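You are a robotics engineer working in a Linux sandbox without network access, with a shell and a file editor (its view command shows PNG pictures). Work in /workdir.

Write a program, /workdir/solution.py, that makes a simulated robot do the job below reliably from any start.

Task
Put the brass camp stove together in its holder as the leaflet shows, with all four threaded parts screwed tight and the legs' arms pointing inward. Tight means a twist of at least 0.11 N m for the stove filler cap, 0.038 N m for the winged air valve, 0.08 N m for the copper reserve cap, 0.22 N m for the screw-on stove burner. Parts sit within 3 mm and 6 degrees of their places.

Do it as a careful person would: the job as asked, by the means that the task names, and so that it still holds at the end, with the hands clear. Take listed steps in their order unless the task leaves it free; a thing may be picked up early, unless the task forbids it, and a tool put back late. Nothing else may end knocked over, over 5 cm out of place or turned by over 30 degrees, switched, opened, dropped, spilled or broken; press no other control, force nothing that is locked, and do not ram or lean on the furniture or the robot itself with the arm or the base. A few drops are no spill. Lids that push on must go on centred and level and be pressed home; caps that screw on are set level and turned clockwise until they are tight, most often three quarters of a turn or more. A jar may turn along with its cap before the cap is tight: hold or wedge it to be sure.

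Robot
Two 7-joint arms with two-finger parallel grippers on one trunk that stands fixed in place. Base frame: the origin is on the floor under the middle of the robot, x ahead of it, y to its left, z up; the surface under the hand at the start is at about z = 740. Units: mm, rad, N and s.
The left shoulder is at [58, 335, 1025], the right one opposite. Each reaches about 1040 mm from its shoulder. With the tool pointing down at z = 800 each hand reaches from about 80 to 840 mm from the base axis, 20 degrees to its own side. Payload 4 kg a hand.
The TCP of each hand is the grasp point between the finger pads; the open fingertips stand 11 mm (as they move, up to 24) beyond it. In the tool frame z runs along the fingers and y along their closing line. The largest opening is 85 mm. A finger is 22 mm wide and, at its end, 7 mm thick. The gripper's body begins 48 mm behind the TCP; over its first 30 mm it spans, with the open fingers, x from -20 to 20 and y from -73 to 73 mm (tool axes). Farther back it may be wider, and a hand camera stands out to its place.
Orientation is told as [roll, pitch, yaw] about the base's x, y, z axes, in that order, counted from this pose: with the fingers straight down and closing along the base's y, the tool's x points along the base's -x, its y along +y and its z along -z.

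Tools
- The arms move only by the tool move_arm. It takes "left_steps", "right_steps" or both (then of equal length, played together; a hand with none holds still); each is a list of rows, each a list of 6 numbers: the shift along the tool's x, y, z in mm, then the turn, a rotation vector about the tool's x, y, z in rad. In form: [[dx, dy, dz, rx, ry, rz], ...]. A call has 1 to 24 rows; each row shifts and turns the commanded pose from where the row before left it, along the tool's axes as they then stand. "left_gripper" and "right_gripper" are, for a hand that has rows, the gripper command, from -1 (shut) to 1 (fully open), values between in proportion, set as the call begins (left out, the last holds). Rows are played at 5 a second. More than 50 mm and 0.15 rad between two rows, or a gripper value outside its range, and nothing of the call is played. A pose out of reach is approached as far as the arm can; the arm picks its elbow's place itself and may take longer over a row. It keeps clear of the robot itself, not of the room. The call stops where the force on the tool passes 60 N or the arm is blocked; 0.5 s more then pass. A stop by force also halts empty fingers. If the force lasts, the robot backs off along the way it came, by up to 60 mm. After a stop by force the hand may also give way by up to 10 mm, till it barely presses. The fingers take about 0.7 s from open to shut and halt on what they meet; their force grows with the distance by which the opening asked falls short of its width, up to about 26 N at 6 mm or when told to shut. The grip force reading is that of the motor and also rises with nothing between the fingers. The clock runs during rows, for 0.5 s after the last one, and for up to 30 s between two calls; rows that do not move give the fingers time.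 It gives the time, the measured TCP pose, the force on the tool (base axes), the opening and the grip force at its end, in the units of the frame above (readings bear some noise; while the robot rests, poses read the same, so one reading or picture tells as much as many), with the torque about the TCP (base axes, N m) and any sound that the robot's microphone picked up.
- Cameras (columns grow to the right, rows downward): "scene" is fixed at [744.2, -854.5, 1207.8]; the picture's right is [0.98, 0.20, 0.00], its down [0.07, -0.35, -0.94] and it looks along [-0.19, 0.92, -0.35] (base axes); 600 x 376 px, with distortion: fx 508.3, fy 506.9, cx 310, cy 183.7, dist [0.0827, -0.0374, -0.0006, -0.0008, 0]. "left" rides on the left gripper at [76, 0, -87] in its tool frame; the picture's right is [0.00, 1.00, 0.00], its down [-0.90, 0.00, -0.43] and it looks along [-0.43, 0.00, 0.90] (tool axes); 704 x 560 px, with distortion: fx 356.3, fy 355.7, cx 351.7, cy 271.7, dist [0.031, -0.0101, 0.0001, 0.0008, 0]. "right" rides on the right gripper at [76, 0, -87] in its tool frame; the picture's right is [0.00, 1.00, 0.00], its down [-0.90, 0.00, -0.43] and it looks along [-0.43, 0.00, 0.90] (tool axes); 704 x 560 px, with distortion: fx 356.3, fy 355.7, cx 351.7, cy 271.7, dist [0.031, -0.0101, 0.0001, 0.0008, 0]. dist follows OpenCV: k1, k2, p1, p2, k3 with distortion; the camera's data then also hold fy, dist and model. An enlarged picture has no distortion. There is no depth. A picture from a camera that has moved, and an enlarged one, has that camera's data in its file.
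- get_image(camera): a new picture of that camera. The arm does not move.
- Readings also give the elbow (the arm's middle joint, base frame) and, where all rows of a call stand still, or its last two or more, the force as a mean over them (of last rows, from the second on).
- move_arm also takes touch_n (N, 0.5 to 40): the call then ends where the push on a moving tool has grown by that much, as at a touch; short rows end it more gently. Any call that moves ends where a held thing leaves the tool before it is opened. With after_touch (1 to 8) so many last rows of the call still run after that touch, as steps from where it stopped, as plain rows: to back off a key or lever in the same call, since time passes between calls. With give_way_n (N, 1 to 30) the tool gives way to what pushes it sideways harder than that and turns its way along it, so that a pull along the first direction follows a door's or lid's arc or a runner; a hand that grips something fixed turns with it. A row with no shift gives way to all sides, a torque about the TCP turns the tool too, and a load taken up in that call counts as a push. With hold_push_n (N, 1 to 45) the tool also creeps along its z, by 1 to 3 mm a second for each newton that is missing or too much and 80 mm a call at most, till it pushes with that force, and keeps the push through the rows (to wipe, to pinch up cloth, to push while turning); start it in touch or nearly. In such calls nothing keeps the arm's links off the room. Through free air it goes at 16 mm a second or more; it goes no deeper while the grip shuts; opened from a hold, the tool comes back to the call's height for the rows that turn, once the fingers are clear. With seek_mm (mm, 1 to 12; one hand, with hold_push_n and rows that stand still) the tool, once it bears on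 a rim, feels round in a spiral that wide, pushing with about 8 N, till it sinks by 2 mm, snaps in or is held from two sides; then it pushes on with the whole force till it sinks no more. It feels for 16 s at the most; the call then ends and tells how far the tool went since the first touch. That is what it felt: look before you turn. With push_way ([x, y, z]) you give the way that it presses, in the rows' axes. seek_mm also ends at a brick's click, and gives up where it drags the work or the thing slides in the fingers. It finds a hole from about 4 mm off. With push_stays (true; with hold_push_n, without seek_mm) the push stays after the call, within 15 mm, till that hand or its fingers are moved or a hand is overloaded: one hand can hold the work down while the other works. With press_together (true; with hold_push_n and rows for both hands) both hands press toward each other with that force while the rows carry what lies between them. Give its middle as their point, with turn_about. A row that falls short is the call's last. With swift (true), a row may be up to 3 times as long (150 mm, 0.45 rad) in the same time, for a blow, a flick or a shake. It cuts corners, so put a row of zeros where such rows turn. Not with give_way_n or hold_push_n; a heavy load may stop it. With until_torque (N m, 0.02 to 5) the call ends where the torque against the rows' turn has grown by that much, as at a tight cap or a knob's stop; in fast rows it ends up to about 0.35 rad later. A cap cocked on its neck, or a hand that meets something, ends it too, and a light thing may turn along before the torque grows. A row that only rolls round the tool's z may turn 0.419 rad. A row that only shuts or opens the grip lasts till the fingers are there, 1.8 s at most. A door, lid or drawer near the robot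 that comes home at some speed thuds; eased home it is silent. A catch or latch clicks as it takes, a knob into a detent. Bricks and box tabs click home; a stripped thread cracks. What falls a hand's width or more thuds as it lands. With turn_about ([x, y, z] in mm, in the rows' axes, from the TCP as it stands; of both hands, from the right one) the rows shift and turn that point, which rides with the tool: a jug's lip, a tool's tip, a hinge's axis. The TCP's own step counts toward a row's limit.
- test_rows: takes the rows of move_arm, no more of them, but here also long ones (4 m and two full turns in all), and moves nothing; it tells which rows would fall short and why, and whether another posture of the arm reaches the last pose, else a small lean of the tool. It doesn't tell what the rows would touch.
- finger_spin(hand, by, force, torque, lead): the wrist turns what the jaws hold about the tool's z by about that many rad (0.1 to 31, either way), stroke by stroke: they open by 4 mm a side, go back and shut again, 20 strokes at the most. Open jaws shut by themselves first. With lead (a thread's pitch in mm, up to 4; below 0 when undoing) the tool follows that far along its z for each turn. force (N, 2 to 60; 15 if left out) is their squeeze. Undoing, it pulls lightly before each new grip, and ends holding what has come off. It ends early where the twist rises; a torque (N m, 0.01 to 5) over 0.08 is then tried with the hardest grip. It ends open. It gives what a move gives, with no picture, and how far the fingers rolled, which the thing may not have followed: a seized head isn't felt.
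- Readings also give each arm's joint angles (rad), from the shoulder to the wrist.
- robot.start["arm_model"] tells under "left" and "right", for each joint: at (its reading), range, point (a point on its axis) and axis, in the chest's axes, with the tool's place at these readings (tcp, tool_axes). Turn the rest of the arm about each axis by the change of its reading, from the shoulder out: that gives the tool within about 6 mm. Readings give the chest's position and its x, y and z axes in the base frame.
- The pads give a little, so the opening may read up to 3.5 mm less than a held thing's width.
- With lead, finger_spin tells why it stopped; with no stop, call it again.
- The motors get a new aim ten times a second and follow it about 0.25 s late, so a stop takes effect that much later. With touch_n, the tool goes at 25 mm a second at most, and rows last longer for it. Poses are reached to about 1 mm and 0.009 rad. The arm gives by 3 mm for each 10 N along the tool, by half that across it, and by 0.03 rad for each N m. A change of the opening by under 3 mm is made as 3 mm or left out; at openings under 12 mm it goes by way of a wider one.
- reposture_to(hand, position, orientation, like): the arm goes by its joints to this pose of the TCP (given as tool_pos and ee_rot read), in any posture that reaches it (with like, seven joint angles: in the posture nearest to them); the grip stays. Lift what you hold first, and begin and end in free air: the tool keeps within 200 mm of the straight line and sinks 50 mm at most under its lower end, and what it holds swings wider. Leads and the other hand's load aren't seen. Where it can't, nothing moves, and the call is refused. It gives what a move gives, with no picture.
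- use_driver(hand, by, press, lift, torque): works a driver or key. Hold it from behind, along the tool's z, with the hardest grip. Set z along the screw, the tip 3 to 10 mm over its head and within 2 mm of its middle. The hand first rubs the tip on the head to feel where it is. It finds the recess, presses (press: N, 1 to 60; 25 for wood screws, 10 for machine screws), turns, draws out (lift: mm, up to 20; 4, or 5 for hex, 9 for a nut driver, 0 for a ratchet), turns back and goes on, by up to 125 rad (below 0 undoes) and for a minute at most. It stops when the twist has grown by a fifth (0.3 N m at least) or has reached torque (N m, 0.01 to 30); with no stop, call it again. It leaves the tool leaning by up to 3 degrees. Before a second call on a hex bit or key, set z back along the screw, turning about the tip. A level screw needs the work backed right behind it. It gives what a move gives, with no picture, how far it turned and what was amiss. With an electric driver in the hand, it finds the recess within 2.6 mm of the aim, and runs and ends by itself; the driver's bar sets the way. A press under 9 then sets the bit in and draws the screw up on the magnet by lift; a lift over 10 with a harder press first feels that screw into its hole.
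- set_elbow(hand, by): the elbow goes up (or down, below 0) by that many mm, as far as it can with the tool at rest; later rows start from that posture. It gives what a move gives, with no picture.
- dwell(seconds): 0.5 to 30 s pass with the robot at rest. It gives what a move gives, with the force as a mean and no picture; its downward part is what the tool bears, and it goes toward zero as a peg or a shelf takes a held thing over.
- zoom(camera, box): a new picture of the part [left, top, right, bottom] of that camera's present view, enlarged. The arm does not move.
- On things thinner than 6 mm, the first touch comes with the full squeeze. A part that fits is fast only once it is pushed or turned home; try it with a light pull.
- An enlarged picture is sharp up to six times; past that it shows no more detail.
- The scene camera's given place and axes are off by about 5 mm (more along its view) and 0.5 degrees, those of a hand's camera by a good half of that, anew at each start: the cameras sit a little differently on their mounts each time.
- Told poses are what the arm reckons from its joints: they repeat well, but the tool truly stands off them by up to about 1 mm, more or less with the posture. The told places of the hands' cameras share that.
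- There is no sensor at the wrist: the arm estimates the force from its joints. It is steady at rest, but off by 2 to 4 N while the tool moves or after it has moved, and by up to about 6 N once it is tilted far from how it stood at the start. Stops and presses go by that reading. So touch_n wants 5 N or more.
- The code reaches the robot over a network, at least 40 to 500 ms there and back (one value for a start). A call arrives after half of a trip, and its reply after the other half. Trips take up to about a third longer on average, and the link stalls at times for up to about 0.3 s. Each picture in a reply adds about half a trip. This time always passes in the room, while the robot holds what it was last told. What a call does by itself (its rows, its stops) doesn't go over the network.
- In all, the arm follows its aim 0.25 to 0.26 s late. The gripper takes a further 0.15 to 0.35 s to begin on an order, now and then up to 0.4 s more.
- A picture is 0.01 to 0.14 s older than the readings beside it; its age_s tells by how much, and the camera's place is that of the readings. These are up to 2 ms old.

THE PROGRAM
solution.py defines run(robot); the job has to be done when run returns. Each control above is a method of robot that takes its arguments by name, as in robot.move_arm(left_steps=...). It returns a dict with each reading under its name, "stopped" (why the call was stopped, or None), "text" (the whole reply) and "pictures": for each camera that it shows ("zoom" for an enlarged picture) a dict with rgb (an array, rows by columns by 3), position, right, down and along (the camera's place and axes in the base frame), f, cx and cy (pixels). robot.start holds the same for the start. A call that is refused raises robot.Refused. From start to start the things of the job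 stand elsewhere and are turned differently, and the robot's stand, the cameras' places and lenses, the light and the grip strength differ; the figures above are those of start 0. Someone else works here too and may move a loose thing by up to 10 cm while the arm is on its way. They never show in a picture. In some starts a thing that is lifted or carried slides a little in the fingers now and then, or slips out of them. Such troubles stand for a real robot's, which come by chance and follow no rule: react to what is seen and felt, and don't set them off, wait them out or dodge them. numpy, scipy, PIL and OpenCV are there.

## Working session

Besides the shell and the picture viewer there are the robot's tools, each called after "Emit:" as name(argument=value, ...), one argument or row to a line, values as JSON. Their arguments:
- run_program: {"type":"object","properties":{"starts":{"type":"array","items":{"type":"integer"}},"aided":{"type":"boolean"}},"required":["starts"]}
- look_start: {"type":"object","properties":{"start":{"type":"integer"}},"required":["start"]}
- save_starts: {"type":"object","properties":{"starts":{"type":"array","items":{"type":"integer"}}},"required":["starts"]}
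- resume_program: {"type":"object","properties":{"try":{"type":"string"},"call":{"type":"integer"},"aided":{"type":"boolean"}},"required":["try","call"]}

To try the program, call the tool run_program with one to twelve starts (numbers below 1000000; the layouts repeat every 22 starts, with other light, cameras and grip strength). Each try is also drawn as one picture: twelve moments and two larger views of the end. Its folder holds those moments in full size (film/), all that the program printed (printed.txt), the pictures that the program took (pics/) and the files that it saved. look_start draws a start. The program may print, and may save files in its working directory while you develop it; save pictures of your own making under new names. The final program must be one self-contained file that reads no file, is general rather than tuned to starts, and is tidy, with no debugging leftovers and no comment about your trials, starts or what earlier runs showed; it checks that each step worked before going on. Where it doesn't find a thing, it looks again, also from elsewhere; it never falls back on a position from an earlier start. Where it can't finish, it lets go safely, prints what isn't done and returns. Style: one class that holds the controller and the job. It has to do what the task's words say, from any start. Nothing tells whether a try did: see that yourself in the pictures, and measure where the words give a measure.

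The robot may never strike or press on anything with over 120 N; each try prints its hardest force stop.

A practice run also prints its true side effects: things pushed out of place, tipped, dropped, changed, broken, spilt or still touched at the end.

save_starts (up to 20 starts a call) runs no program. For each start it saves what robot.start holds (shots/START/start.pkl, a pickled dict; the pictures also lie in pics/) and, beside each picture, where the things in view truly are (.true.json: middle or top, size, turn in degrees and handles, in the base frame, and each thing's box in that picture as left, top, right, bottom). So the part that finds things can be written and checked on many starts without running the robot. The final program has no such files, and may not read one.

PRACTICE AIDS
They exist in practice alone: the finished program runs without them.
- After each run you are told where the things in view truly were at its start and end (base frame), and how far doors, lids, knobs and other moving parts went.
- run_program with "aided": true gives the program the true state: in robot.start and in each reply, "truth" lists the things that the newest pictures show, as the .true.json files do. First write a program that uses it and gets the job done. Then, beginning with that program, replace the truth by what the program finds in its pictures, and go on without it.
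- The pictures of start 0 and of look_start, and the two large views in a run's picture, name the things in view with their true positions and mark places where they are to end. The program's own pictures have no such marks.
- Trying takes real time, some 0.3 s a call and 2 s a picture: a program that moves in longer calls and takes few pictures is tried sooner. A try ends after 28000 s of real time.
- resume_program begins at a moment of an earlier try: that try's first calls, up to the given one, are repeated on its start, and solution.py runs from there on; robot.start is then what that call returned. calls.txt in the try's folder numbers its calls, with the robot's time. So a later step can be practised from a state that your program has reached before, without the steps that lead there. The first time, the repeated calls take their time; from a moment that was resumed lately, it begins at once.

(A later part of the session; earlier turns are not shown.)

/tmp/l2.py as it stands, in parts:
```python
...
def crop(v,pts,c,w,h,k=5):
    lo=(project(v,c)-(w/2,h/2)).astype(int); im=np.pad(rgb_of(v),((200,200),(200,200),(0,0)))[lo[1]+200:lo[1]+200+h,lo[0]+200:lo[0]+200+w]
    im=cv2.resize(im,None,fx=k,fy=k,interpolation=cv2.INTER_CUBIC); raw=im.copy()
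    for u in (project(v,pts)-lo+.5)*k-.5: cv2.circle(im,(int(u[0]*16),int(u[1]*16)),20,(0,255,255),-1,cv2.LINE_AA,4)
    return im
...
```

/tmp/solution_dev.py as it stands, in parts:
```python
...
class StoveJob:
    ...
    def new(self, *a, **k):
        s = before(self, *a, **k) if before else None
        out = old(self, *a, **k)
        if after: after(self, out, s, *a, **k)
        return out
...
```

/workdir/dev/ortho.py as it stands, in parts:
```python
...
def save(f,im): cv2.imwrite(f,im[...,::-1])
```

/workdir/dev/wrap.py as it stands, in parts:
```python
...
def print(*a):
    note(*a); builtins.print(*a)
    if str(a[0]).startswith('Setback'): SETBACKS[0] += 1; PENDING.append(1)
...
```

Emit:
run_program(
  starts=[246,247,248,249,250,251,252,253,254,255,256,257],
)

```text
start 246: the program ran to its end; ended at 1842 s after 1081 calls; force stops 0; side effects: none; picture: runs/061_start246/film.png
truly, at the start (base frame, mm): spirit cup middle [485.0, 147.0, 758.0], turned 116.0 degrees; inner flame cap middle [805.0, 61.0, 749.0], turned -164.0 degrees; black outer flame cap middle [751.0, 105.0, 752.0], turned 57.0 degrees; stove windshield middle [530.0, -126.0, 775.0], turned -38.0 degrees; stove leg middle [416.0, 116.0, 820.0], turned -137.0 degrees; stove leg middle [450.0, 80.0, 820.0], turned -137.0 degrees; stove leg middle [484.0, 43.0, 820.0], turned -137.0 degrees; iron pot ring middle [589.0, 207.0, 768.0], turned -47.0 degrees; stove filler cap middle [686.0, -269.0, 751.0], turned -49.0 degrees; winged air valve middle [596.0, -74.0, 746.0], turned 159.0 degrees; copper reserve cap middle [803.0, -17.0, 761.0], turned 8.0 degrees; screw-on stove burner middle [911.0, -171.0, 757.0], turned 46.0 degrees; stove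 frame board middle [523.0, 146.0, 756.0], turned -47.0 degrees; brass stove body middle [681.0, 22.0, 796.0], turned -45.0 degrees; stove burner board middle [785.0, -134.0, 751.0], turned -45.0 degrees
truly, at the end (base frame, mm): spirit cup middle [672.0, 21.0, 833.0], turned -58.0 degrees; inner flame cap middle [671.0, 21.0, 879.0], turned -134.0 degrees; black outer flame cap middle [672.0, 21.0, 882.0], turned -34.0 degrees; stove windshield middle [671.0, 22.0, 850.0], turned -18.0 degrees; stove leg middle [711.0, 61.0, 851.0], turned 45.0 degrees; stove leg middle [618.0, 36.0, 851.0], turned 165.0 degrees; stove leg middle [686.0, -32.0, 851.0], turned -75.0 degrees; iron pot ring middle [671.0, 22.0, 914.0], turned -165.0 degrees; stove filler cap middle [640.0, -10.0, 828.0], turned -92.0 degrees; winged air valve middle [640.0, -10.0, 842.0], turned -90.0 degrees; copper reserve cap middle [660.0, 65.0, 824.0], turned 65.0 degrees
Setback with the burner: it is no longer where it was.
The stove is put together.

start 247: the program ran to its end; ended at 1603 s after 1045 calls; force stops 0; side effects: none; picture: runs/061_start247/film.png
truly, at the start (base frame, mm): spirit cup middle [404.0, 226.0, 758.0], turned -80.0 degrees; inner flame cap middle [234.0, -200.0, 749.0], turned 119.0 degrees; black outer flame cap middle [580.0, -66.0, 752.0], turned 178.0 degrees; stove windshield middle [308.0, -27.0, 775.0], turned -51.0 degrees; stove leg middle [322.0, 216.0, 820.0], turned 179.0 degrees; stove leg middle [320.0, 166.0, 820.0], turned 179.0 degrees; stove leg middle [319.0, 116.0, 820.0], turned 179.0 degrees; iron pot ring middle [509.0, 162.0, 768.0], turned -91.0 degrees; stove filler cap middle [581.0, -192.0, 751.0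], turned -129.0 degrees; winged air valve middle [357.0, -290.0, 746.0], turned 24.0 degrees; copper reserve cap middle [471.0, -292.0, 749.0], turned 110.0 degrees; screw-on stove burner middle [569.0, 16.0, 757.0], turned 101.0 degrees; stove frame board middle [419.0, 164.0, 756.0], turned -91.0 degrees; brass stove body middle [447.0, -16.0, 796.0], turned -90.0 degrees; stove burner board middle [410.0, -200.0, 751.0], turned -90.0 degrees; stove leaflet middle [766.0, 32.0, 873.0], turned -91.0 degrees
truly, at the end (base frame, mm): spirit cup middle [439.0, -10.0, 833.0], turned -3.0 degrees; black outer flame cap middle [440.0, -11.0, 882.0], turned 177.0 degrees; stove windshield middle [440.0, -10.0, 850.0], turned -37.0 degrees; stove leg middle [496.0, -10.0, 851.0], turned -1.0 degrees; stove leg middle [413.0, 39.0, 851.0], turned 119.0 degrees; stove leg middle [411.0, -58.0, 851.0], turned -119.0 degrees; iron pot ring middle [441.0, -10.0, 914.0], turned -30.0 degrees; stove filler cap middle [395.0, -9.0, 828.0], turned -93.0 degrees; winged air valve middle [395.0, -9.0, 842.0], turned 30.0 degrees; screw-on stove burner middle [440.0, -10.0, 857.0], turned -68.0 degrees; green t-shirt middle [710.0, -384.0, 775.0], its own corners (two of the hem, then the upper outer ends) [[715.0, -303.0, 742.0], [733.0, -379.0, 741.0], [612.0, -400.0, 741.0], [783.0, -323.0, 743.0]], the middle of its top edge [658.0, -476.0, 742.0], 17% lying open; stove burner board middle [410.0, -200.0, 751.0], turned -90.0 degrees
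truly, parts that move: light switch rocker turns from -7 (shut) to 7 (open) degrees: 7 at the start, 7 to 7 on the way, 7 at the end
The stove is put together.

start 248: the program ran to its end; ended at 2156 s after 1185 calls; force stops 0; side effects: none; picture: runs/061_start248/film.png
truly, at the start (base frame, mm): spirit cup middle [430.0, 1.0, 746.0], turned -60.0 degrees; inner flame cap middle [824.0, -114.0, 749.0], turned 0.0 degrees; black outer flame cap middle [778.0, -143.0, 764.0], turned 8.0 degrees; stove windshield middle [386.0, 209.0, 787.0], turned -44.0 degrees; stove leg middle [335.0, 170.0, 820.0], turned -134.0 degrees; stove leg middle [371.0, 136.0, 820.0], turned -134.0 degrees; stove leg middle [407.0, 101.0, 820.0], turned -134.0 degrees; iron pot ring middle [501.0, 271.0, 768.0], turned -44.0 degrees; stove filler cap middle [701.0, 151.0, 751.0], turned 125.0 degrees; winged air valve middle [561.0, -45.0, 746.0], turned 101.0 degrees; copper reserve cap middle [727.0, 29.0, 761.0], turned -30.0 degrees; screw-on stove burner middle [530.0, 30.0, 764.0], turned -153.0 degrees; stove frame board middle [439.0, 206.0, 756.0], turned -44.0 degrees; brass stove body middle [610.0, 93.0, 796.0], turned -45.0 degrees
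truly, at the end (base frame, mm): spirit cup middle [601.0, 93.0, 833.0], turned -134.0 degrees; black outer flame cap middle [601.0, 93.0, 882.0], turned 40.0 degrees; stove windshield middle [601.0, 92.0, 850.0], turned 1.0 degrees; stove leg middle [641.0, 131.0, 851.0], turned 44.0 degrees; stove leg middle [547.0, 107.0, 851.0], turned 164.0 degrees; stove leg middle [615.0, 38.0, 851.0], turned -75.0 degrees; iron pot ring middle [601.0, 91.0, 914.0], turned -46.0 degrees; stove filler cap middle [569.0, 60.0, 828.0], turned 90.0 degrees; winged air valve middle [569.0, 60.0, 842.0], turned 54.0 degrees; copper reserve cap middle [590.0, 136.0, 824.0], turned -40.0 degrees; screw-on stove burner middle [601.0, 92.0, 857.0], turned -147.0 degrees; stove frame board middle [439.0, 206.0, 756.0], turned -44.0 degrees
The stove is put together.

start 249: the program ran to its end; ended at 1903 s after 1175 calls; force stops 0; side effects: none; picture: runs/061_start249/film.png
truly, at the start (base frame, mm): spirit cup middle [586.0, -17.0, 746.0], turned 163.0 degrees; inner flame cap middle [705.0, -168.0, 761.0], turned 90.0 degrees; black outer flame cap middle [979.0, -23.0, 752.0], turned -133.0 degrees; stove windshield middle [529.0, 168.0, 787.0], turned 54.0 degrees; stove leg middle [467.0, 127.0, 820.0], turned -132.0 degrees; stove leg middle [504.0, 93.0, 820.0], turned -132.0 degrees; stove leg middle [541.0, 60.0, 820.0], turned -132.0 degrees; iron pot ring middle [631.0, 232.0, 768.0], turned -42.0 degrees; stove filler cap middle [861.0, 103.0, 751.0], turned 158.0 degrees; winged air valve middle [698.0, -267.0, 746.0], turned -168.0 degrees; copper reserve cap middle [959.0, -143.0, 749.0], turned 11.0 degrees; screw-on stove burner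 middle [627.0, -130.0, 757.0], turned 56.0 degrees; stove frame board middle [571.0, 166.0, 756.0], turned -42.0 degrees
truly, at the end (base frame, mm): spirit cup middle [707.0, 57.0, 833.0], turned -123.0 degrees; inner flame cap middle [707.0, 56.0, 879.0], turned 46.0 degrees; black outer flame cap middle [706.0, 57.0, 882.0], turned -113.0 degrees; stove windshield middle [706.0, 56.0, 850.0], turned 125.0 degrees; stove leg middle [747.0, 96.0, 851.0], turned 44.0 degrees; stove leg middle [653.0, 71.0, 851.0], turned 164.0 degrees; stove leg middle [722.0, 2.0, 851.0], turned -78.0 degrees; iron pot ring middle [707.0, 56.0, 914.0], turned -165.0 degrees; stove filler cap middle [675.0, 25.0, 828.0], turned 151.0 degrees; winged air valve middle [675.0, 25.0, 842.0], turned 127.0 degrees; screw-on stove burner middle [707.0, 57.0, 857.0], turned 17.0 degrees
Setback with the reserve cap: it slipped in the fingers.
Setback with the outer flame cap: it slipped in the fingers.
Setback with the outer flame cap: the hand has no room the way it holds it.
The stove is put together.

start 250: the program ran to its end; ended at 2157 s after 1139 calls; force stops 0; side effects: none; picture: runs/061_start250/film.png
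truly, at the start (base frame, mm): spirit cup middle [428.0, 168.0, 758.0], turned 114.0 degrees; inner flame cap middle [764.0, 130.0, 749.0], turned 119.0 degrees; black outer flame cap middle [542.0, -58.0, 752.0], turned -133.0 degrees; stove windshield middle [453.0, 49.0, 775.0], turned 138.0 degrees; stove leg middle [324.0, 171.0, 820.0], turned -135.0 degrees; stove leg middle [360.0, 135.0, 820.0], turned -135.0 degrees; stove leg middle [395.0, 100.0, 820.0], turned -135.0 degrees; iron pot ring middle [492.0, 269.0, 768.0], turned -45.0 degrees; stove filler cap middle [689.0, 169.0, 751.0], turned 11.0 degrees; winged air valve middle [664.0, -64.0, 758.0], turned 102.0 degrees; copper reserve cap middle [754.0, -35.0, 761.0], turned -3.0 degrees; screw-on stove burner middle [528.0, 18.0, 757.0], turned 130.0 degrees; brass stove body middle [610.0, 93.0, 796.0], turned -45.0 degrees; stove frame board middle [429.0, 205.0, 756.0], turned -45.0 degrees; stove burner board middle [739.0, -100.0, 751.0], turned -65.0 degrees
truly, at the end (base frame, mm): spirit cup middle [601.0, 92.0, 833.0], turned 23.0 degrees; inner flame cap middle [601.0, 92.0, 879.0], turned 133.0 degrees; black outer flame cap middle [601.0, 93.0, 882.0], turned -118.0 degrees; stove windshield middle [601.0, 93.0, 850.0], turned 92.0 degrees; stove leg middle [640.0, 132.0, 851.0], turned 45.0 degrees; stove leg middle [547.0, 108.0, 851.0], turned 165.0 degrees; stove leg middle [615.0, 39.0, 851.0], turned -75.0 degrees; iron pot ring middle [600.0, 93.0, 914.0], turned -105.0 degrees; stove filler cap middle [569.0, 61.0, 828.0], turned -11.0 degrees; winged air valve middle [569.0, 61.0, 842.0], turned 164.0 degrees; screw-on stove burner middle [601.0, 92.0, 857.0], turned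 -97.0 degrees; stove frame board middle [429.0, 205.0, 756.0], turned -45.0 degrees
The stove is put together.

start 251: the program ran to its end; ended at 1650 s after 980 calls; force stops 0; side effects: none; picture: runs/061_start251/film.png
truly, at the start (base frame, mm): spirit cup middle [441.0, 25.0, 746.0], turned 123.0 degrees; inner flame cap middle [652.0, -190.0, 749.0], turned -11.0 degrees; black outer flame cap middle [775.0, -36.0, 764.0], turned -123.0 degrees; stove windshield middle [475.0, 229.0, 787.0], turned -43.0 degrees; stove leg middle [425.0, 189.0, 820.0], turned -133.0 degrees; stove leg middle [462.0, 155.0, 820.0], turned -133.0 degrees; stove leg middle [498.0, 121.0, 820.0], turned -133.0 degrees; iron pot ring middle [589.0, 294.0, 768.0], turned -43.0 degrees; stove filler cap middle [491.0, -20.0, 751.0], turned -119.0 degrees; winged air valve middle [741.0, -235.0, 746.0], turned 72.0 degrees; copper reserve cap middle [693.0, -83.0, 761.0], turned 128.0 degrees; screw-on stove burner middle [588.0, -52.0, 757.0], turned -148.0 degrees; stove frame board middle [528.0, 227.0, 756.0], turned -43.0 degrees; brass stove body middle [681.0, 93.0, 796.0], turned -45.0 degrees
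truly, at the end (base frame, mm): spirit cup middle [672.0, 93.0, 833.0], turned -172.0 degrees; inner flame cap middle [671.0, 92.0, 879.0], turned 139.0 degrees; black outer flame cap middle [672.0, 92.0, 882.0], turned -122.0 degrees; stove windshield middle [672.0, 93.0, 850.0], turned 17.0 degrees; stove leg middle [711.0, 132.0, 851.0], turned 45.0 degrees; stove leg middle [617.0, 107.0, 851.0], turned 164.0 degrees; stove leg middle [686.0, 39.0, 851.0], turned -75.0 degrees; iron pot ring middle [672.0, 92.0, 914.0], turned -45.0 degrees; stove filler cap middle [639.0, 61.0, 828.0], turned -113.0 degrees; winged air valve middle [639.0, 61.0, 842.0], turned 105.0 degrees; screw-on stove burner middle [671.0, 92.0, 857.0], turned -160.0 degrees; stove frame board middle [528.0, 227.0, 756.0], turned -43.0 degrees
The stove is put together.

start 252: the program ran to its end; ended at 1700 s after 1045 calls; force stops 0; side effects: none; picture: runs/061_start252/film.png
truly, at the start (base frame, mm): spirit cup middle [418.0, 14.0, 746.0], turned -132.0 degrees; inner flame cap middle [742.0, -165.0, 749.0], turned -37.0 degrees; black outer flame cap middle [746.0, 78.0, 752.0], turned -117.0 degrees; stove windshield middle [375.0, 152.0, 787.0], turned 33.0 degrees; stove leg middle [292.0, 133.0, 820.0], turned -135.0 degrees; stove leg middle [327.0, 97.0, 820.0], turned -135.0 degrees; stove leg middle [362.0, 62.0, 820.0], turned -135.0 degrees; iron pot ring middle [461.0, 230.0, 768.0], turned -45.0 degrees; stove filler cap middle [426.0, -74.0, 751.0], turned 126.0 degrees; winged air valve middle [491.0, -79.0, 746.0], turned -107.0 degrees; copper reserve cap middle [633.0, -142.0, 761.0], turned -35.0 degrees; screw-on stove burner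 middle [502.0, -138.0, 757.0], turned 96.0 degrees; stove frame board middle [397.0, 166.0, 756.0], turned -45.0 degrees; stove leaflet middle [777.0, 296.0, 873.0], turned -41.0 degrees; brass stove body middle [575.0, 57.0, 796.0], turned -45.0 degrees; stove burner board middle [679.0, -99.0, 751.0], turned -45.0 degrees
truly, at the end (base frame, mm): spirit cup middle [566.0, 56.0, 833.0], turned -132.0 degrees; inner flame cap middle [566.0, 56.0, 879.0], turned 85.0 degrees; black outer flame cap middle [566.0, 55.0, 882.0], turned -132.0 degrees; stove windshield middle [566.0, 56.0, 850.0], turned -98.0 degrees; stove leg middle [605.0, 95.0, 851.0], turned 45.0 degrees; stove leg middle [512.0, 70.0, 851.0], turned 165.0 degrees; stove leg middle [580.0, 2.0, 851.0], turned -75.0 degrees; iron pot ring middle [566.0, 57.0, 914.0], turned 15.0 degrees; stove filler cap middle [534.0, 24.0, 828.0], turned 118.0 degrees; winged air valve middle [534.0, 24.0, 842.0], turned -150.0 degrees; screw-on stove burner middle [566.0, 56.0, 857.0], turned -134.0 degrees; light switch rocker middle [802.0, 660.0, 1193.0], turned to 7.0 degrees (shut -7.0, open 7.0)
truly, parts that move: light switch rocker turns from -7 (shut) to 7 (open) degrees: 7 at the start, 7 to 7 on the way, 7 at the end
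Setback with the windshield: it is no longer where it was.
The stove is put together.

start 253: the program ran to its end; ended at 1766 s after 1039 calls; force stops 0; side effects: none; picture: runs/061_start253/film.png
truly, at the start (base frame, mm): spirit cup middle [473.0, 99.0, 758.0], turned -132.0 degrees; inner flame cap middle [785.0, -292.0, 761.0], turned 41.0 degrees; black outer flame cap middle [711.0, -376.0, 752.0], turned -9.0 degrees; stove windshield middle [384.0, -47.0, 782.0], turned -143.0 degrees; stove leg middle [432.0, 25.0, 820.0], turned -130.0 degrees; stove leg middle [471.0, -7.0, 820.0], turned -130.0 degrees; stove leg middle [509.0, -39.0, 820.0], turned -130.0 degrees; iron pot ring middle [591.0, 138.0, 768.0], turned -40.0 degrees; stove filler cap middle [629.0, -286.0, 751.0], turned 42.0 degrees; winged air valve middle [562.0, -89.0, 746.0], turned 56.0 degrees; copper reserve cap middle [530.0, -141.0, 749.0], turned 61.0 degrees; screw-on stove burner middle [950.0, -184.0, 757.0], turned 119.0 degrees; stove frame board middle [533.0, 69.0, 756.0], turned -40.0 degrees; brass stove body middle [681.0, -49.0, 796.0], turned -45.0 degrees; stove leaflet middle [881.0, 173.0, 873.0], turned -47.0 degrees
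truly, at the end (base frame, mm): spirit cup middle [672.0, -49.0, 833.0], turned 167.0 degrees; black outer flame cap middle [672.0, -50.0, 882.0], turned -39.0 degrees; stove windshield middle [672.0, -49.0, 850.0], turned 155.0 degrees; stove leg middle [712.0, -11.0, 851.0], turned 45.0 degrees; stove leg middle [618.0, -35.0, 851.0], turned 164.0 degrees; stove leg middle [686.0, -104.0, 851.0], turned -75.0 degrees; iron pot ring middle [671.0, -51.0, 914.0], turned -46.0 degrees; stove filler cap middle [640.0, -81.0, 828.0], turned 32.0 degrees; winged air valve middle [640.0, -81.0, 842.0], turned 44.0 degrees; copper reserve cap middle [661.0, -6.0, 824.0], turned 115.0 degrees; door lever middle [715.0, 801.0, 1021.0], turned to -0.0 degrees (shut 0.0, open 40.0)
truly, parts that move: door lever turns from 0 (shut) to 40 (open) degrees: -0 at the start, -0 to -0 on the way, -0 at the end
Setback with the leg: reposture_to was refused: it found no way there; nothing moved.
The stove is put together.

start 254: the program ran to its end; ended at 1854 s after 1006 calls; force stops 0; side effects: none; picture: runs/061_start254/film.png
truly, at the start (base frame, mm): spirit cup middle [456.0, -78.0, 746.0], turned -53.0 degrees; inner flame cap middle [686.0, -264.0, 749.0], turned -59.0 degrees; black outer flame cap middle [714.0, 83.0, 752.0], turned -78.0 degrees; stove windshield middle [383.0, 134.0, 787.0], turned -47.0 degrees; stove leg middle [330.0, 98.0, 820.0], turned -137.0 degrees; stove leg middle [364.0, 61.0, 820.0], turned -137.0 degrees; stove leg middle [399.0, 25.0, 820.0], turned -137.0 degrees; iron pot ring middle [502.0, 190.0, 768.0], turned -47.0 degrees; stove filler cap middle [791.0, -244.0, 751.0], turned 170.0 degrees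; winged air valve middle [530.0, -153.0, 746.0], turned 144.0 degrees; copper reserve cap middle [901.0, -73.0, 749.0], turned 6.0 degrees; screw-on stove burner middle [546.0, -126.0, 757.0], turned -117.0 degrees; stove frame board middle [436.0, 129.0, 756.0], turned -47.0 degrees; brass stove body middle [610.0, 22.0, 796.0], turned -45.0 degrees; stove burner board middle [744.0, -117.0, 751.0], turned -40.0 degrees
truly, at the end (base frame, mm): spirit cup middle [601.0, 21.0, 833.0], turned -24.0 degrees; inner flame cap middle [602.0, 21.0, 879.0], turned -105.0 degrees; black outer flame cap middle [602.0, 20.0, 882.0], turned -48.0 degrees; stove windshield middle [600.0, 21.0, 850.0], turned 16.0 degrees; stove leg middle [641.0, 61.0, 851.0], turned 46.0 degrees; stove leg middle [547.0, 36.0, 851.0], turned 164.0 degrees; stove leg middle [615.0, -33.0, 851.0], turned -75.0 degrees; iron pot ring middle [601.0, 20.0, 914.0], turned -45.0 degrees; stove filler cap middle [569.0, -10.0, 828.0], turned 150.0 degrees; winged air valve middle [569.0, -10.0, 842.0], turned 119.0 degrees; copper reserve cap middle [590.0, 65.0, 824.0], turned -19.0 degrees; screw-on stove burner middle [601.0, 21.0, 857.0], turned 169.0 degrees
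The stove is put together.

start 255: the program ran to its end; ended at 1473 s after 984 calls; force stops 0; side effects: none; picture: runs/061_start255/film.png
truly, at the start (base frame, mm): spirit cup middle [381.0, 134.0, 758.0], turned -177.0 degrees; inner flame cap middle [569.0, -248.0, 749.0], turned 11.0 degrees; black outer flame cap middle [568.0, -81.0, 758.0], turned -36.0 degrees; stove windshield middle [357.0, -50.0, 781.0], turned 24.0 degrees; stove leg middle [295.0, 109.0, 820.0], turned -132.0 degrees; stove leg middle [332.0, 75.0, 820.0], turned -132.0 degrees; stove leg middle [369.0, 42.0, 820.0], turned -132.0 degrees; iron pot ring middle [458.0, 215.0, 768.0], turned -42.0 degrees; stove filler cap middle [424.0, -91.0, 751.0], turned 103.0 degrees; winged air valve middle [509.0, -210.0, 746.0], turned -75.0 degrees; copper reserve cap middle [498.0, -144.0, 749.0], turned -118.0 degrees; screw-on stove burner middle [839.0, -105.0, 758.0], turned -177.0 degrees; stove frame board middle [398.0, 148.0, 756.0], turned -42.0 degrees; brass stove body middle [575.0, 57.0, 796.0], turned -45.0 degrees; stove leaflet middle [752.0, 262.0, 873.0], turned -50.0 degrees; stove burner board middle [678.0, -97.0, 751.0], turned -44.0 degrees
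truly, at the end (base frame, mm): spirit cup middle [566.0, 57.0, 833.0], turned -102.0 degrees; inner flame cap middle [565.0, 56.0, 879.0], turned 40.0 degrees; black outer flame cap middle [566.0, 56.0, 882.0], turned 95.0 degrees; stove windshield middle [566.0, 57.0, 850.0], turned 6.0 degrees; stove leg middle [606.0, 95.0, 851.0], turned 45.0 degrees; stove leg middle [511.0, 70.0, 851.0], turned 165.0 degrees; stove leg middle [579.0, 2.0, 851.0], turned -75.0 degrees; iron pot ring middle [566.0, 55.0, 914.0], turned -45.0 degrees; stove filler cap middle [533.0, 24.0, 828.0], turned 85.0 degrees; winged air valve middle [533.0, 24.0, 842.0], turned 179.0 degrees; copper reserve cap middle [554.0, 99.0, 824.0], turned -88.0 degrees; light switch rocker middle [802.0, 660.0, 1193.0], turned to 7.0 degrees (shut -7.0, open 7.0)
truly, parts that move: light switch rocker turns from -7 (shut) to 7 (open) degrees: 7 at the start, 7 to 7 on the way, 7 at the end
The stove is put together.

start 256: the program ran to its end; ended at 1495 s after 988 calls; force stops 0; side effects: none; picture: runs/061_start256/film.png
truly, at the start (base frame, mm): spirit cup middle [439.0, -160.0, 746.0], turned -57.0 degrees; inner flame cap middle [629.0, 69.0, 749.0], turned 77.0 degrees; black outer flame cap middle [491.0, -80.0, 752.0], turned -82.0 degrees; stove windshield middle [407.0, 93.0, 787.0], turned -47.0 degrees; stove leg middle [354.0, 58.0, 820.0], turned -137.0 degrees; stove leg middle [388.0, 21.0, 820.0], turned -137.0 degrees; stove leg middle [422.0, -16.0, 820.0], turned -137.0 degrees; iron pot ring middle [526.0, 148.0, 768.0], turned -47.0 degrees; stove filler cap middle [841.0, -91.0, 751.0], turned -81.0 degrees; winged air valve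 middle [524.0, -149.0, 746.0], turned -23.0 degrees; copper reserve cap middle [690.0, -114.0, 751.0], turned -135.0 degrees; screw-on stove burner middle [579.0, -316.0, 757.0], turned 1.0 degrees; stove frame board middle [460.0, 87.0, 756.0], turned -47.0 degrees; brass stove body middle [610.0, -49.0, 796.0], turned -45.0 degrees; stove leaflet middle [834.0, 152.0, 873.0], turned -46.0 degrees
truly, at the end (base frame, mm): spirit cup middle [602.0, -49.0, 833.0], turned -29.0 degrees; inner flame cap middle [602.0, -49.0, 879.0], turned 107.0 degrees; black outer flame cap middle [601.0, -49.0, 882.0], turned -23.0 degrees; stove windshield middle [603.0, -50.0, 850.0], turned -66.0 degrees; stove leg middle [641.0, -10.0, 851.0], turned 44.0 degrees; stove leg middle [547.0, -34.0, 851.0], turned 164.0 degrees; stove leg middle [615.0, -104.0, 851.0], turned -76.0 degrees; iron pot ring middle [601.0, -49.0, 914.0], turned -166.0 degrees; stove filler cap middle [569.0, -81.0, 828.0], turned -14.0 degrees; winged air valve middle [569.0, -81.0, 842.0], turned 149.0 degrees; door lever middle [644.0, 801.0, 1021.0], turned to -0.0 degrees (shut 0.0, open 40.0); light switch rocker middle [837.0, 554.0, 1193.0], turned to 7.0 degrees (shut -7.0, open 7.0)
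truly, parts that move: light switch rocker turns from -7 (shut) to 7 (open) degrees: 7 at the start, 7 to 7 on the way, 7 at the end; door lever turns from 0 (shut) to 40 (open) degrees: -0 at the start, -0 to -0 on the way, -0 at the end
The stove is put together.

start 257: the program ran to its end; ended at 1557 s after 990 calls; force stops 0; side effects: none; picture: runs/061_start257/film.png
truly, at the start (base frame, mm): spirit cup middle [514.0, -67.0, 746.0], turned 133.0 degrees; inner flame cap middle [643.0, -211.0, 749.0], turned -171.0 degrees; black outer flame cap middle [809.0, -144.0, 764.0], turned 53.0 degrees; stove windshield middle [393.0, 5.0, 782.0], turned -61.0 degrees; stove leg middle [382.0, 132.0, 820.0], turned -132.0 degrees; stove leg middle [419.0, 99.0, 820.0], turned -132.0 degrees; stove leg middle [456.0, 65.0, 820.0], turned -132.0 degrees; iron pot ring middle [545.0, 239.0, 768.0], turned -42.0 degrees; stove filler cap middle [855.0, -25.0, 763.0], turned -153.0 degrees; winged air valve middle [698.0, 173.0, 746.0], turned -130.0 degrees; copper reserve cap middle [798.0, 35.0, 761.0], turned 104.0 degrees; screw-on stove burner middle [750.0, -243.0, 757.0], turned -165.0 degrees; stove frame board middle [485.0, 172.0, 756.0], turned -42.0 degrees; brass stove body middle [645.0, 57.0, 796.0], turned -45.0 degrees; stove leaflet middle [895.0, 258.0, 873.0], turned -46.0 degrees
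truly, at the end (base frame, mm): spirit cup middle [636.0, 58.0, 833.0], turned 163.0 degrees; inner flame cap middle [636.0, 58.0, 879.0], turned -172.0 degrees; black outer flame cap middle [635.0, 57.0, 882.0], turned 54.0 degrees; stove windshield middle [636.0, 58.0, 850.0], turned 31.0 degrees; stove leg middle [675.0, 97.0, 851.0], turned 44.0 degrees; stove leg middle [582.0, 72.0, 851.0], turned 165.0 degrees; stove leg middle [650.0, 3.0, 851.0], turned -75.0 degrees; iron pot ring middle [636.0, 56.0, 914.0], turned -45.0 degrees; stove filler cap middle [604.0, 26.0, 828.0], turned 131.0 degrees; winged air valve middle [604.0, 26.0, 842.0], turned 179.0 degrees; copper reserve cap middle [624.0, 101.0, 824.0], turned 43.0 degrees; screw-on stove burner middle [636.0, 57.0, 857.0], turned -175.0 degrees
Setback with the windshield: it slipped in the fingers.
The stove is put together.
```

```bash
cd /workdir && cmp solution.py dev/solution_061.py && echo same && wc -l solution.py && ls -d runs/061_* && python -c "import ast;t=ast.parse(open('solution.py').read());print([ (type(n).__name__, getattr(n,'name','')) for n in t.body if isinstance(n,(ast.ClassDef,ast.FunctionDef))])"; grep -nE "truth|open\(|pickle|imwrite|\.save\(" solution.py | head
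```

```text
same
2112 solution.py
runs/061_start246
runs/061_start247
runs/061_start248
runs/061_start249
runs/061_start250
runs/061_start251
runs/061_start252
runs/061_start253
runs/061_start254
runs/061_start255
runs/061_start256
runs/061_start257
[('FunctionDef', 'unit'), ('FunctionDef', 'frame'), ('FunctionDef', 'turned'), ('FunctionDef', 'shifted'), ('FunctionDef', 'apply'), ('FunctionDef', 'lattice'), ('FunctionDef', 'spread'), ('FunctionDef', 'circle'), ('FunctionDef', 'angle'), ('FunctionDef', 'heading'), ('FunctionDef', 'plumb'), ('FunctionDef', 'turn_between'), ('FunctionDef', 'gap_between'), ('FunctionDef', 'turn_size'), ('FunctionDef', 'between'), ('FunctionDef', 'tube'), ('FunctionDef', 'prism'), ('FunctionDef', 'box'), ('FunctionDef', 'hexagon'), ('FunctionDef', 'placed'), ('FunctionDef', 'distance'), ('FunctionDef', 'ray_span'), ('FunctionDef', 'hidden'), ('FunctionDef', 'solid_edges'), ('FunctionDef', 'shape'), ('FunctionDef', 'outline'), ('FunctionDef', 'hold'), ('FunctionDef', 'end_hold'), ('FunctionDef', 'slant_hold'), ('FunctionDef', 'cap'), ('FunctionDef', 'dish'), ('FunctionDef', 'kind'), ('FunctionDef', 'thread'), ('FunctionDef', 'shoulder'), ('FunctionDef', 'attitude'), ('FunctionDef', 'fingertip'), ('FunctionDef', 'zyz'), ('FunctionDef', 'posture'), ('FunctionDef', 'sweep'), ('FunctionDef', 'hand_solids'), ('FunctionDef', 'hand_balls'), ('FunctionDef', 'clearance'), ('FunctionDef', 'load_balls'), ('FunctionDef', 'parking'), ('FunctionDef', 'raised'), ('FunctionDef', 'stride'), ('FunctionDef', 'lifted_way'), ('FunctionDef', 'route'), ('FunctionDef', 'effort'), ('FunctionDef', 'standpoints'), ('FunctionDef', 'pick_standpoints'), ('FunctionDef', 'grips'), ('FunctionDef', 'open_balls'), ('FunctionDef', 'approach_slack'), ('FunctionDef', 'arm_costs'),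 ('FunctionDef', 'best_poses'), ('FunctionDef', 'choose_grasp'), ('FunctionDef', 'plan_move'), ('FunctionDef', 'seat_goal'), ('FunctionDef', 'rack_goal'), ('FunctionDef', 'stands_in'), ('FunctionDef', 'squared'), ('FunctionDef', 'resting'), ('FunctionDef', 'onward_costs'), ('FunctionDef', 'has_footing'), ('FunctionDef', 'aside_goal'), ('FunctionDef', 'free_spots'), ('FunctionDef', 'choose_shove'), ('FunctionDef', 'twisting_centre'), ('FunctionDef', 'grounded'), ('FunctionDef', 'make_view'), ('FunctionDef', 'project'), ('FunctionDef', 'shows'), ('FunctionDef', 'pixel_size'), ('FunctionDef', 'level_for'), ('FunctionDef', 'sample'), ('FunctionDef', 'in_the_way'), ('FunctionDef', 'visible_outline'), ('FunctionDef', 'edges_near'), ('FunctionDef', 'fit'), ('FunctionDef', 'edge_maps'), ('FunctionDef', 'search'), ('FunctionDef', 'colours'), ('FunctionDef', 'greyest'), ('FunctionDef', 'likeness'), ('FunctionDef', 'vote'), ('FunctionDef', 'tint'), ('FunctionDef', 'peaks'), ('FunctionDef', 'find_large'), ('FunctionDef', 'find_leaflet'), ('FunctionDef', 'mount_by_fingers'), ('FunctionDef', 'calibrate'), ('FunctionDef', 'lying'), ('FunctionDef', 'in_the_open'), ('FunctionDef', 'best_fits'), ('FunctionDef', 'closest_fit'), ('FunctionDef', 'right_way_round'), ('FunctionDef', 'mouth_below'), ('FunctionDef', 'holes_below'), ('FunctionDef', 'held_fit'), ('FunctionDef', 'squeezed'), ('FunctionDef', 'ground'), ('FunctionDef', 'heights'), ('FunctionDef', 'standing_out'), ('FunctionDef', 'chart'), ('FunctionDef', 'coloured'), ('FunctionDef', 'heaps'), ('FunctionDef', 'beyond'), ('FunctionDef', 'footprint'), ('FunctionDef', 'plugged'), ('FunctionDef', 'resting_turns'), ('FunctionDef', 'lures'), ('FunctionDef', 'hunt'), ('ClassDef', 'StoveJob'), ('FunctionDef', 'run')]
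1147:def in_the_open(kind, pose, solids):
1161:        each.score *= np.interp(in_the_open(kind, each.pose, others), (.6, .78), (.5, 1))
1361:            best.promise = best.score * lure ** .5 * in_the_open(kind, best.pose, plugged(others))
```

View /workdir/runs/061_start249/film.png

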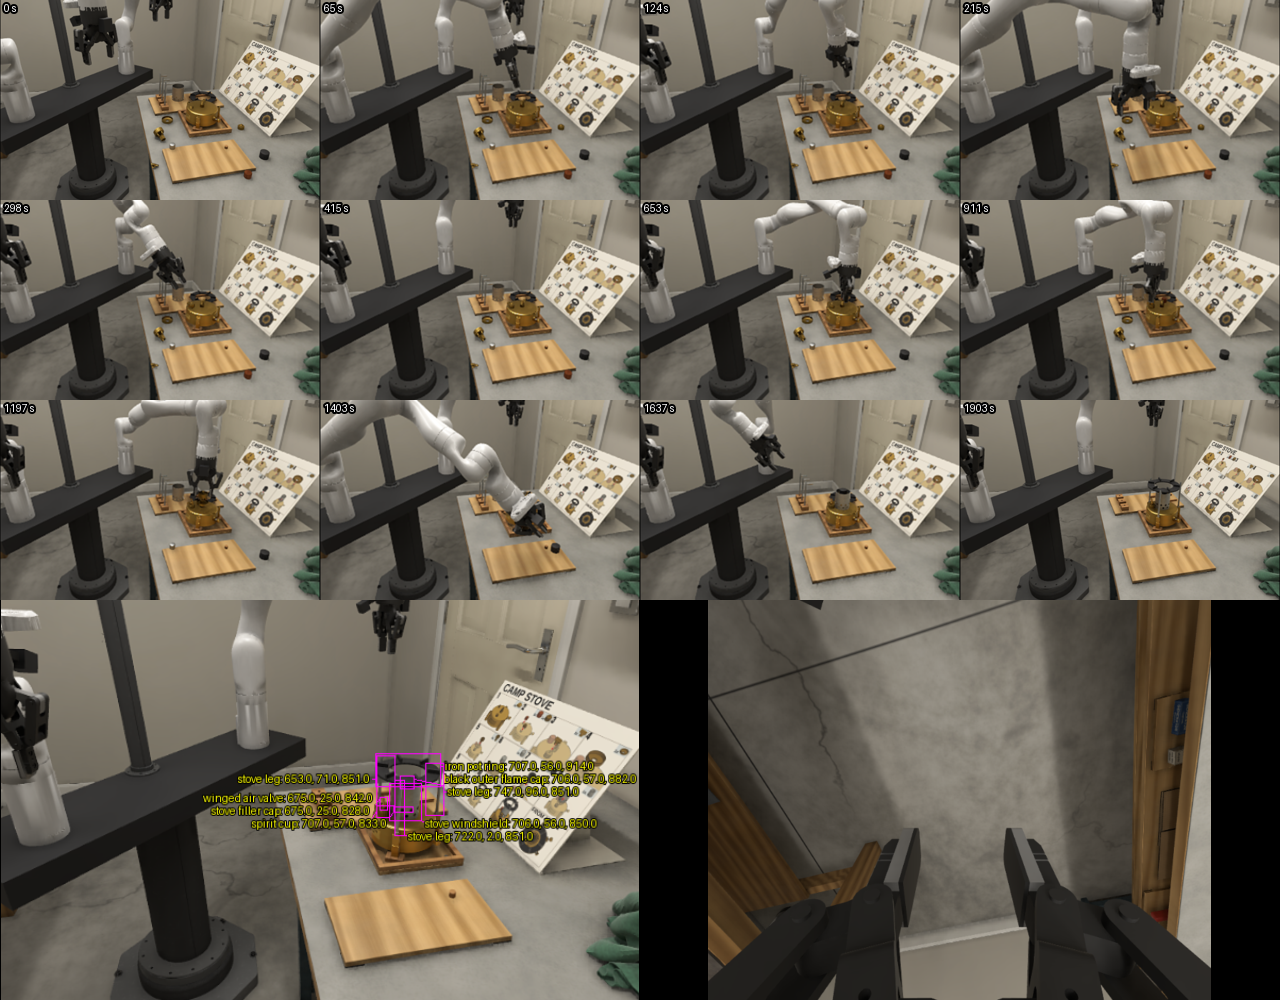

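```bash
cd /workdir && ls runs/061_start250 runs/061_start250/film && for s in $(seq 246 257); do echo "== $s"; cat runs/061_start$s/printed.txt | cut -c1-170 | tail -12; done; python - <<'E'
from PIL import Image, ImageDraw
import glob
tiles=[]
for s in range(246,258):
    fs=sorted(glob.glob(f'runs/061_start{s}/film/*'))
    im=Image.open(f'runs/061_start{s}/film.png').convert('RGB').crop((0,600,640,1000))
    ImageDraw.Draw(im).text((5,5),str(s),fill=(255,255,0))
    tiles.append(im)
for k in range(2):
    W=Image.new('RGB',(1280,1200))
    for i,t in enumerate(tiles[6*k:6*k+6]):
        W.paste(t,((i%2)*640,(i//2)*400))
    W.save(f'dev/ends_061_{k}.png')
E
```

```text
runs/061_start250:
calls.txt
film
film.png
pics
printed.txt
solution.py

runs/061_start250/film:
00_0s.png
01_36s.png
02_114s.png
03_208s.png
04_363s.png
05_508s.png
06_778s.png
07_1069s.png
08_1317s.png
09_1541s.png
10_1898s.png
11_2157s.png
== 246
Setback with the burner: it is no longer where it was.
The stove is put together.
== 247
The stove is put together.
== 248
The stove is put together.
== 249
Setback with the reserve cap: it slipped in the fingers.
Setback with the outer flame cap: it slipped in the fingers.
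Setback with the outer flame cap: the hand has no room the way it holds it.
The stove is put together.
== 250
The stove is put together.
== 251
The stove is put together.
== 252
Setback with the windshield: it is no longer where it was.
The stove is put together.
== 253
Setback with the leg: reposture_to was refused: it found no way there; nothing moved.
The stove is put together.
== 254
The stove is put together.
== 255
The stove is put together.
== 256
The stove is put together.
== 257
Setback with the windshield: it slipped in the fingers.
The stove is put together.
```

View /workdir/dev/ends_061_0.png

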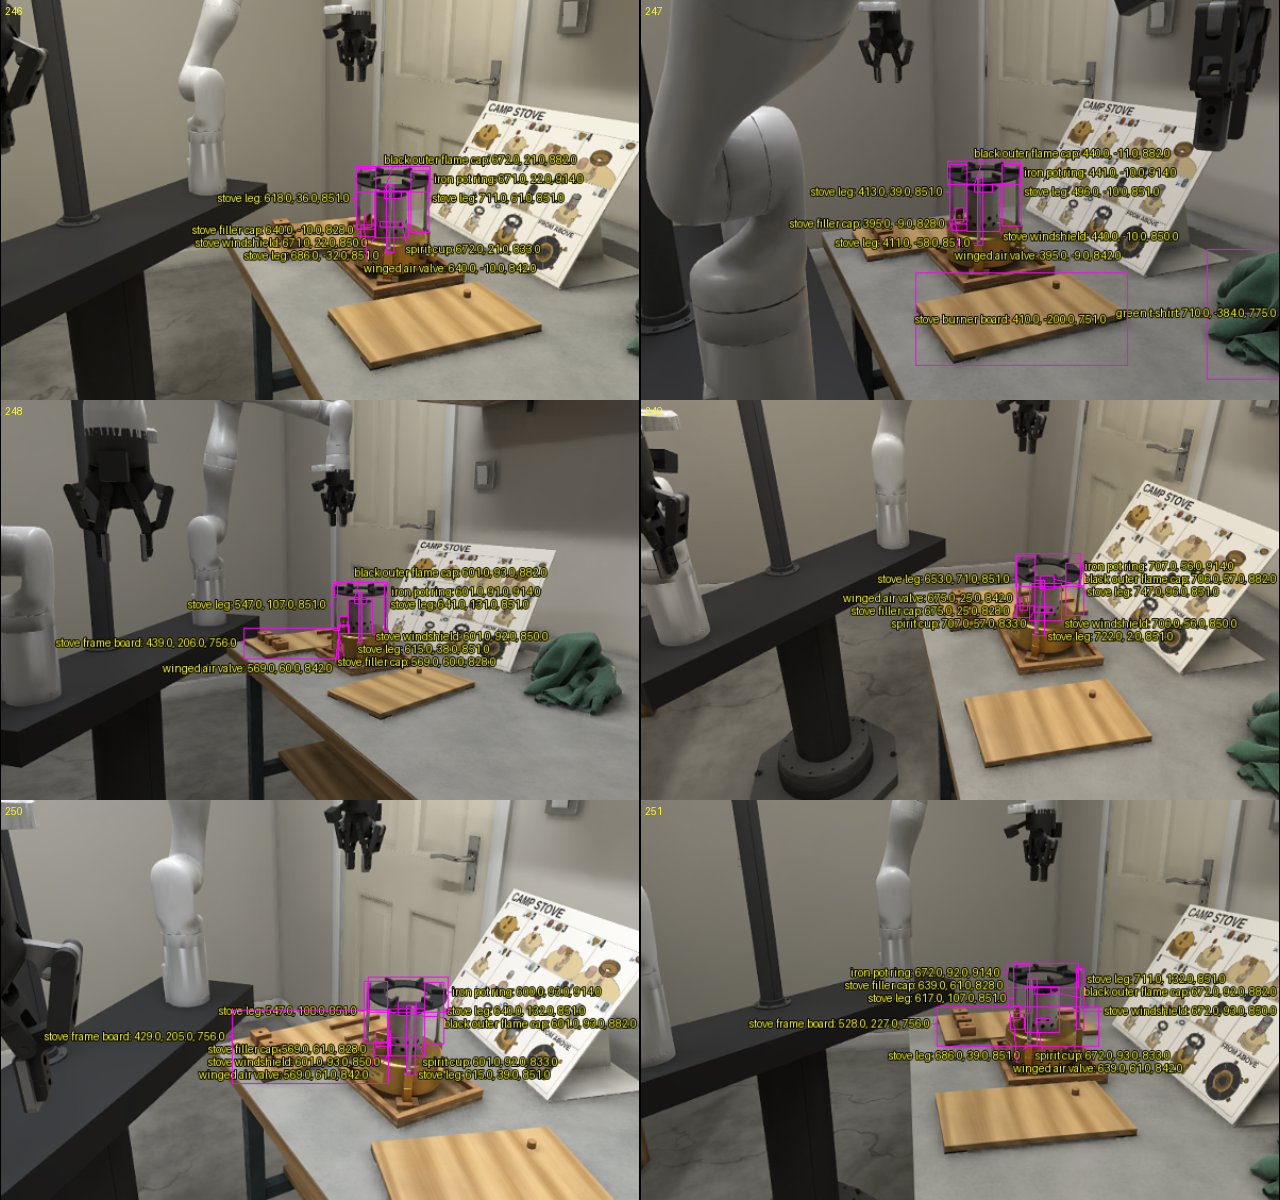

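View /workdir/dev/ends_061_1.png

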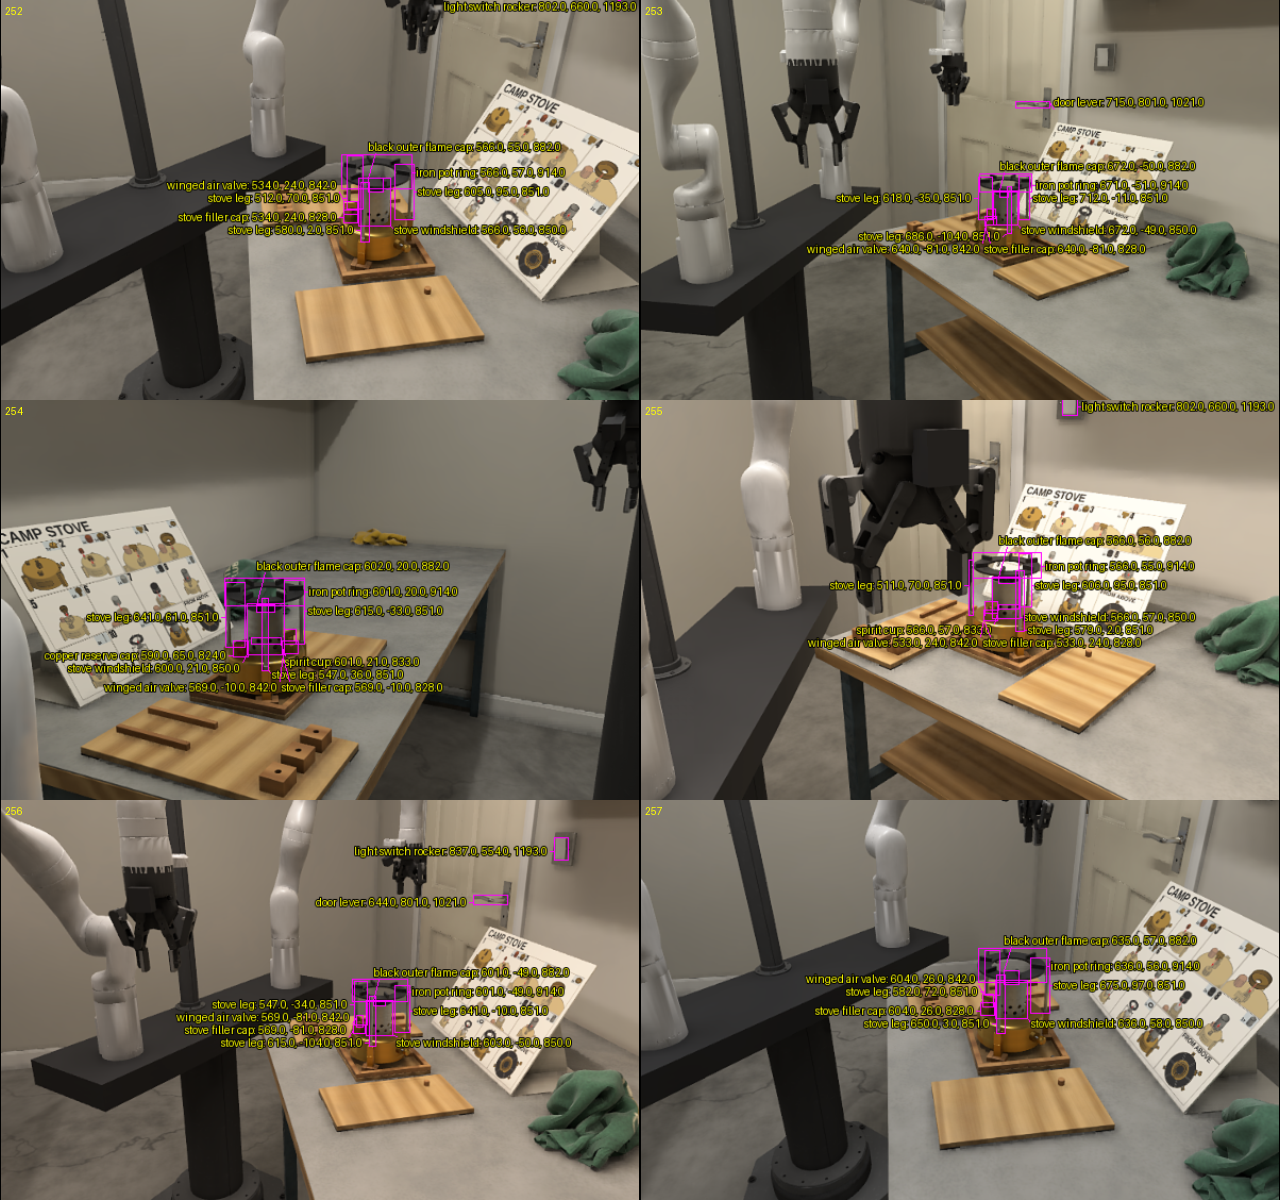

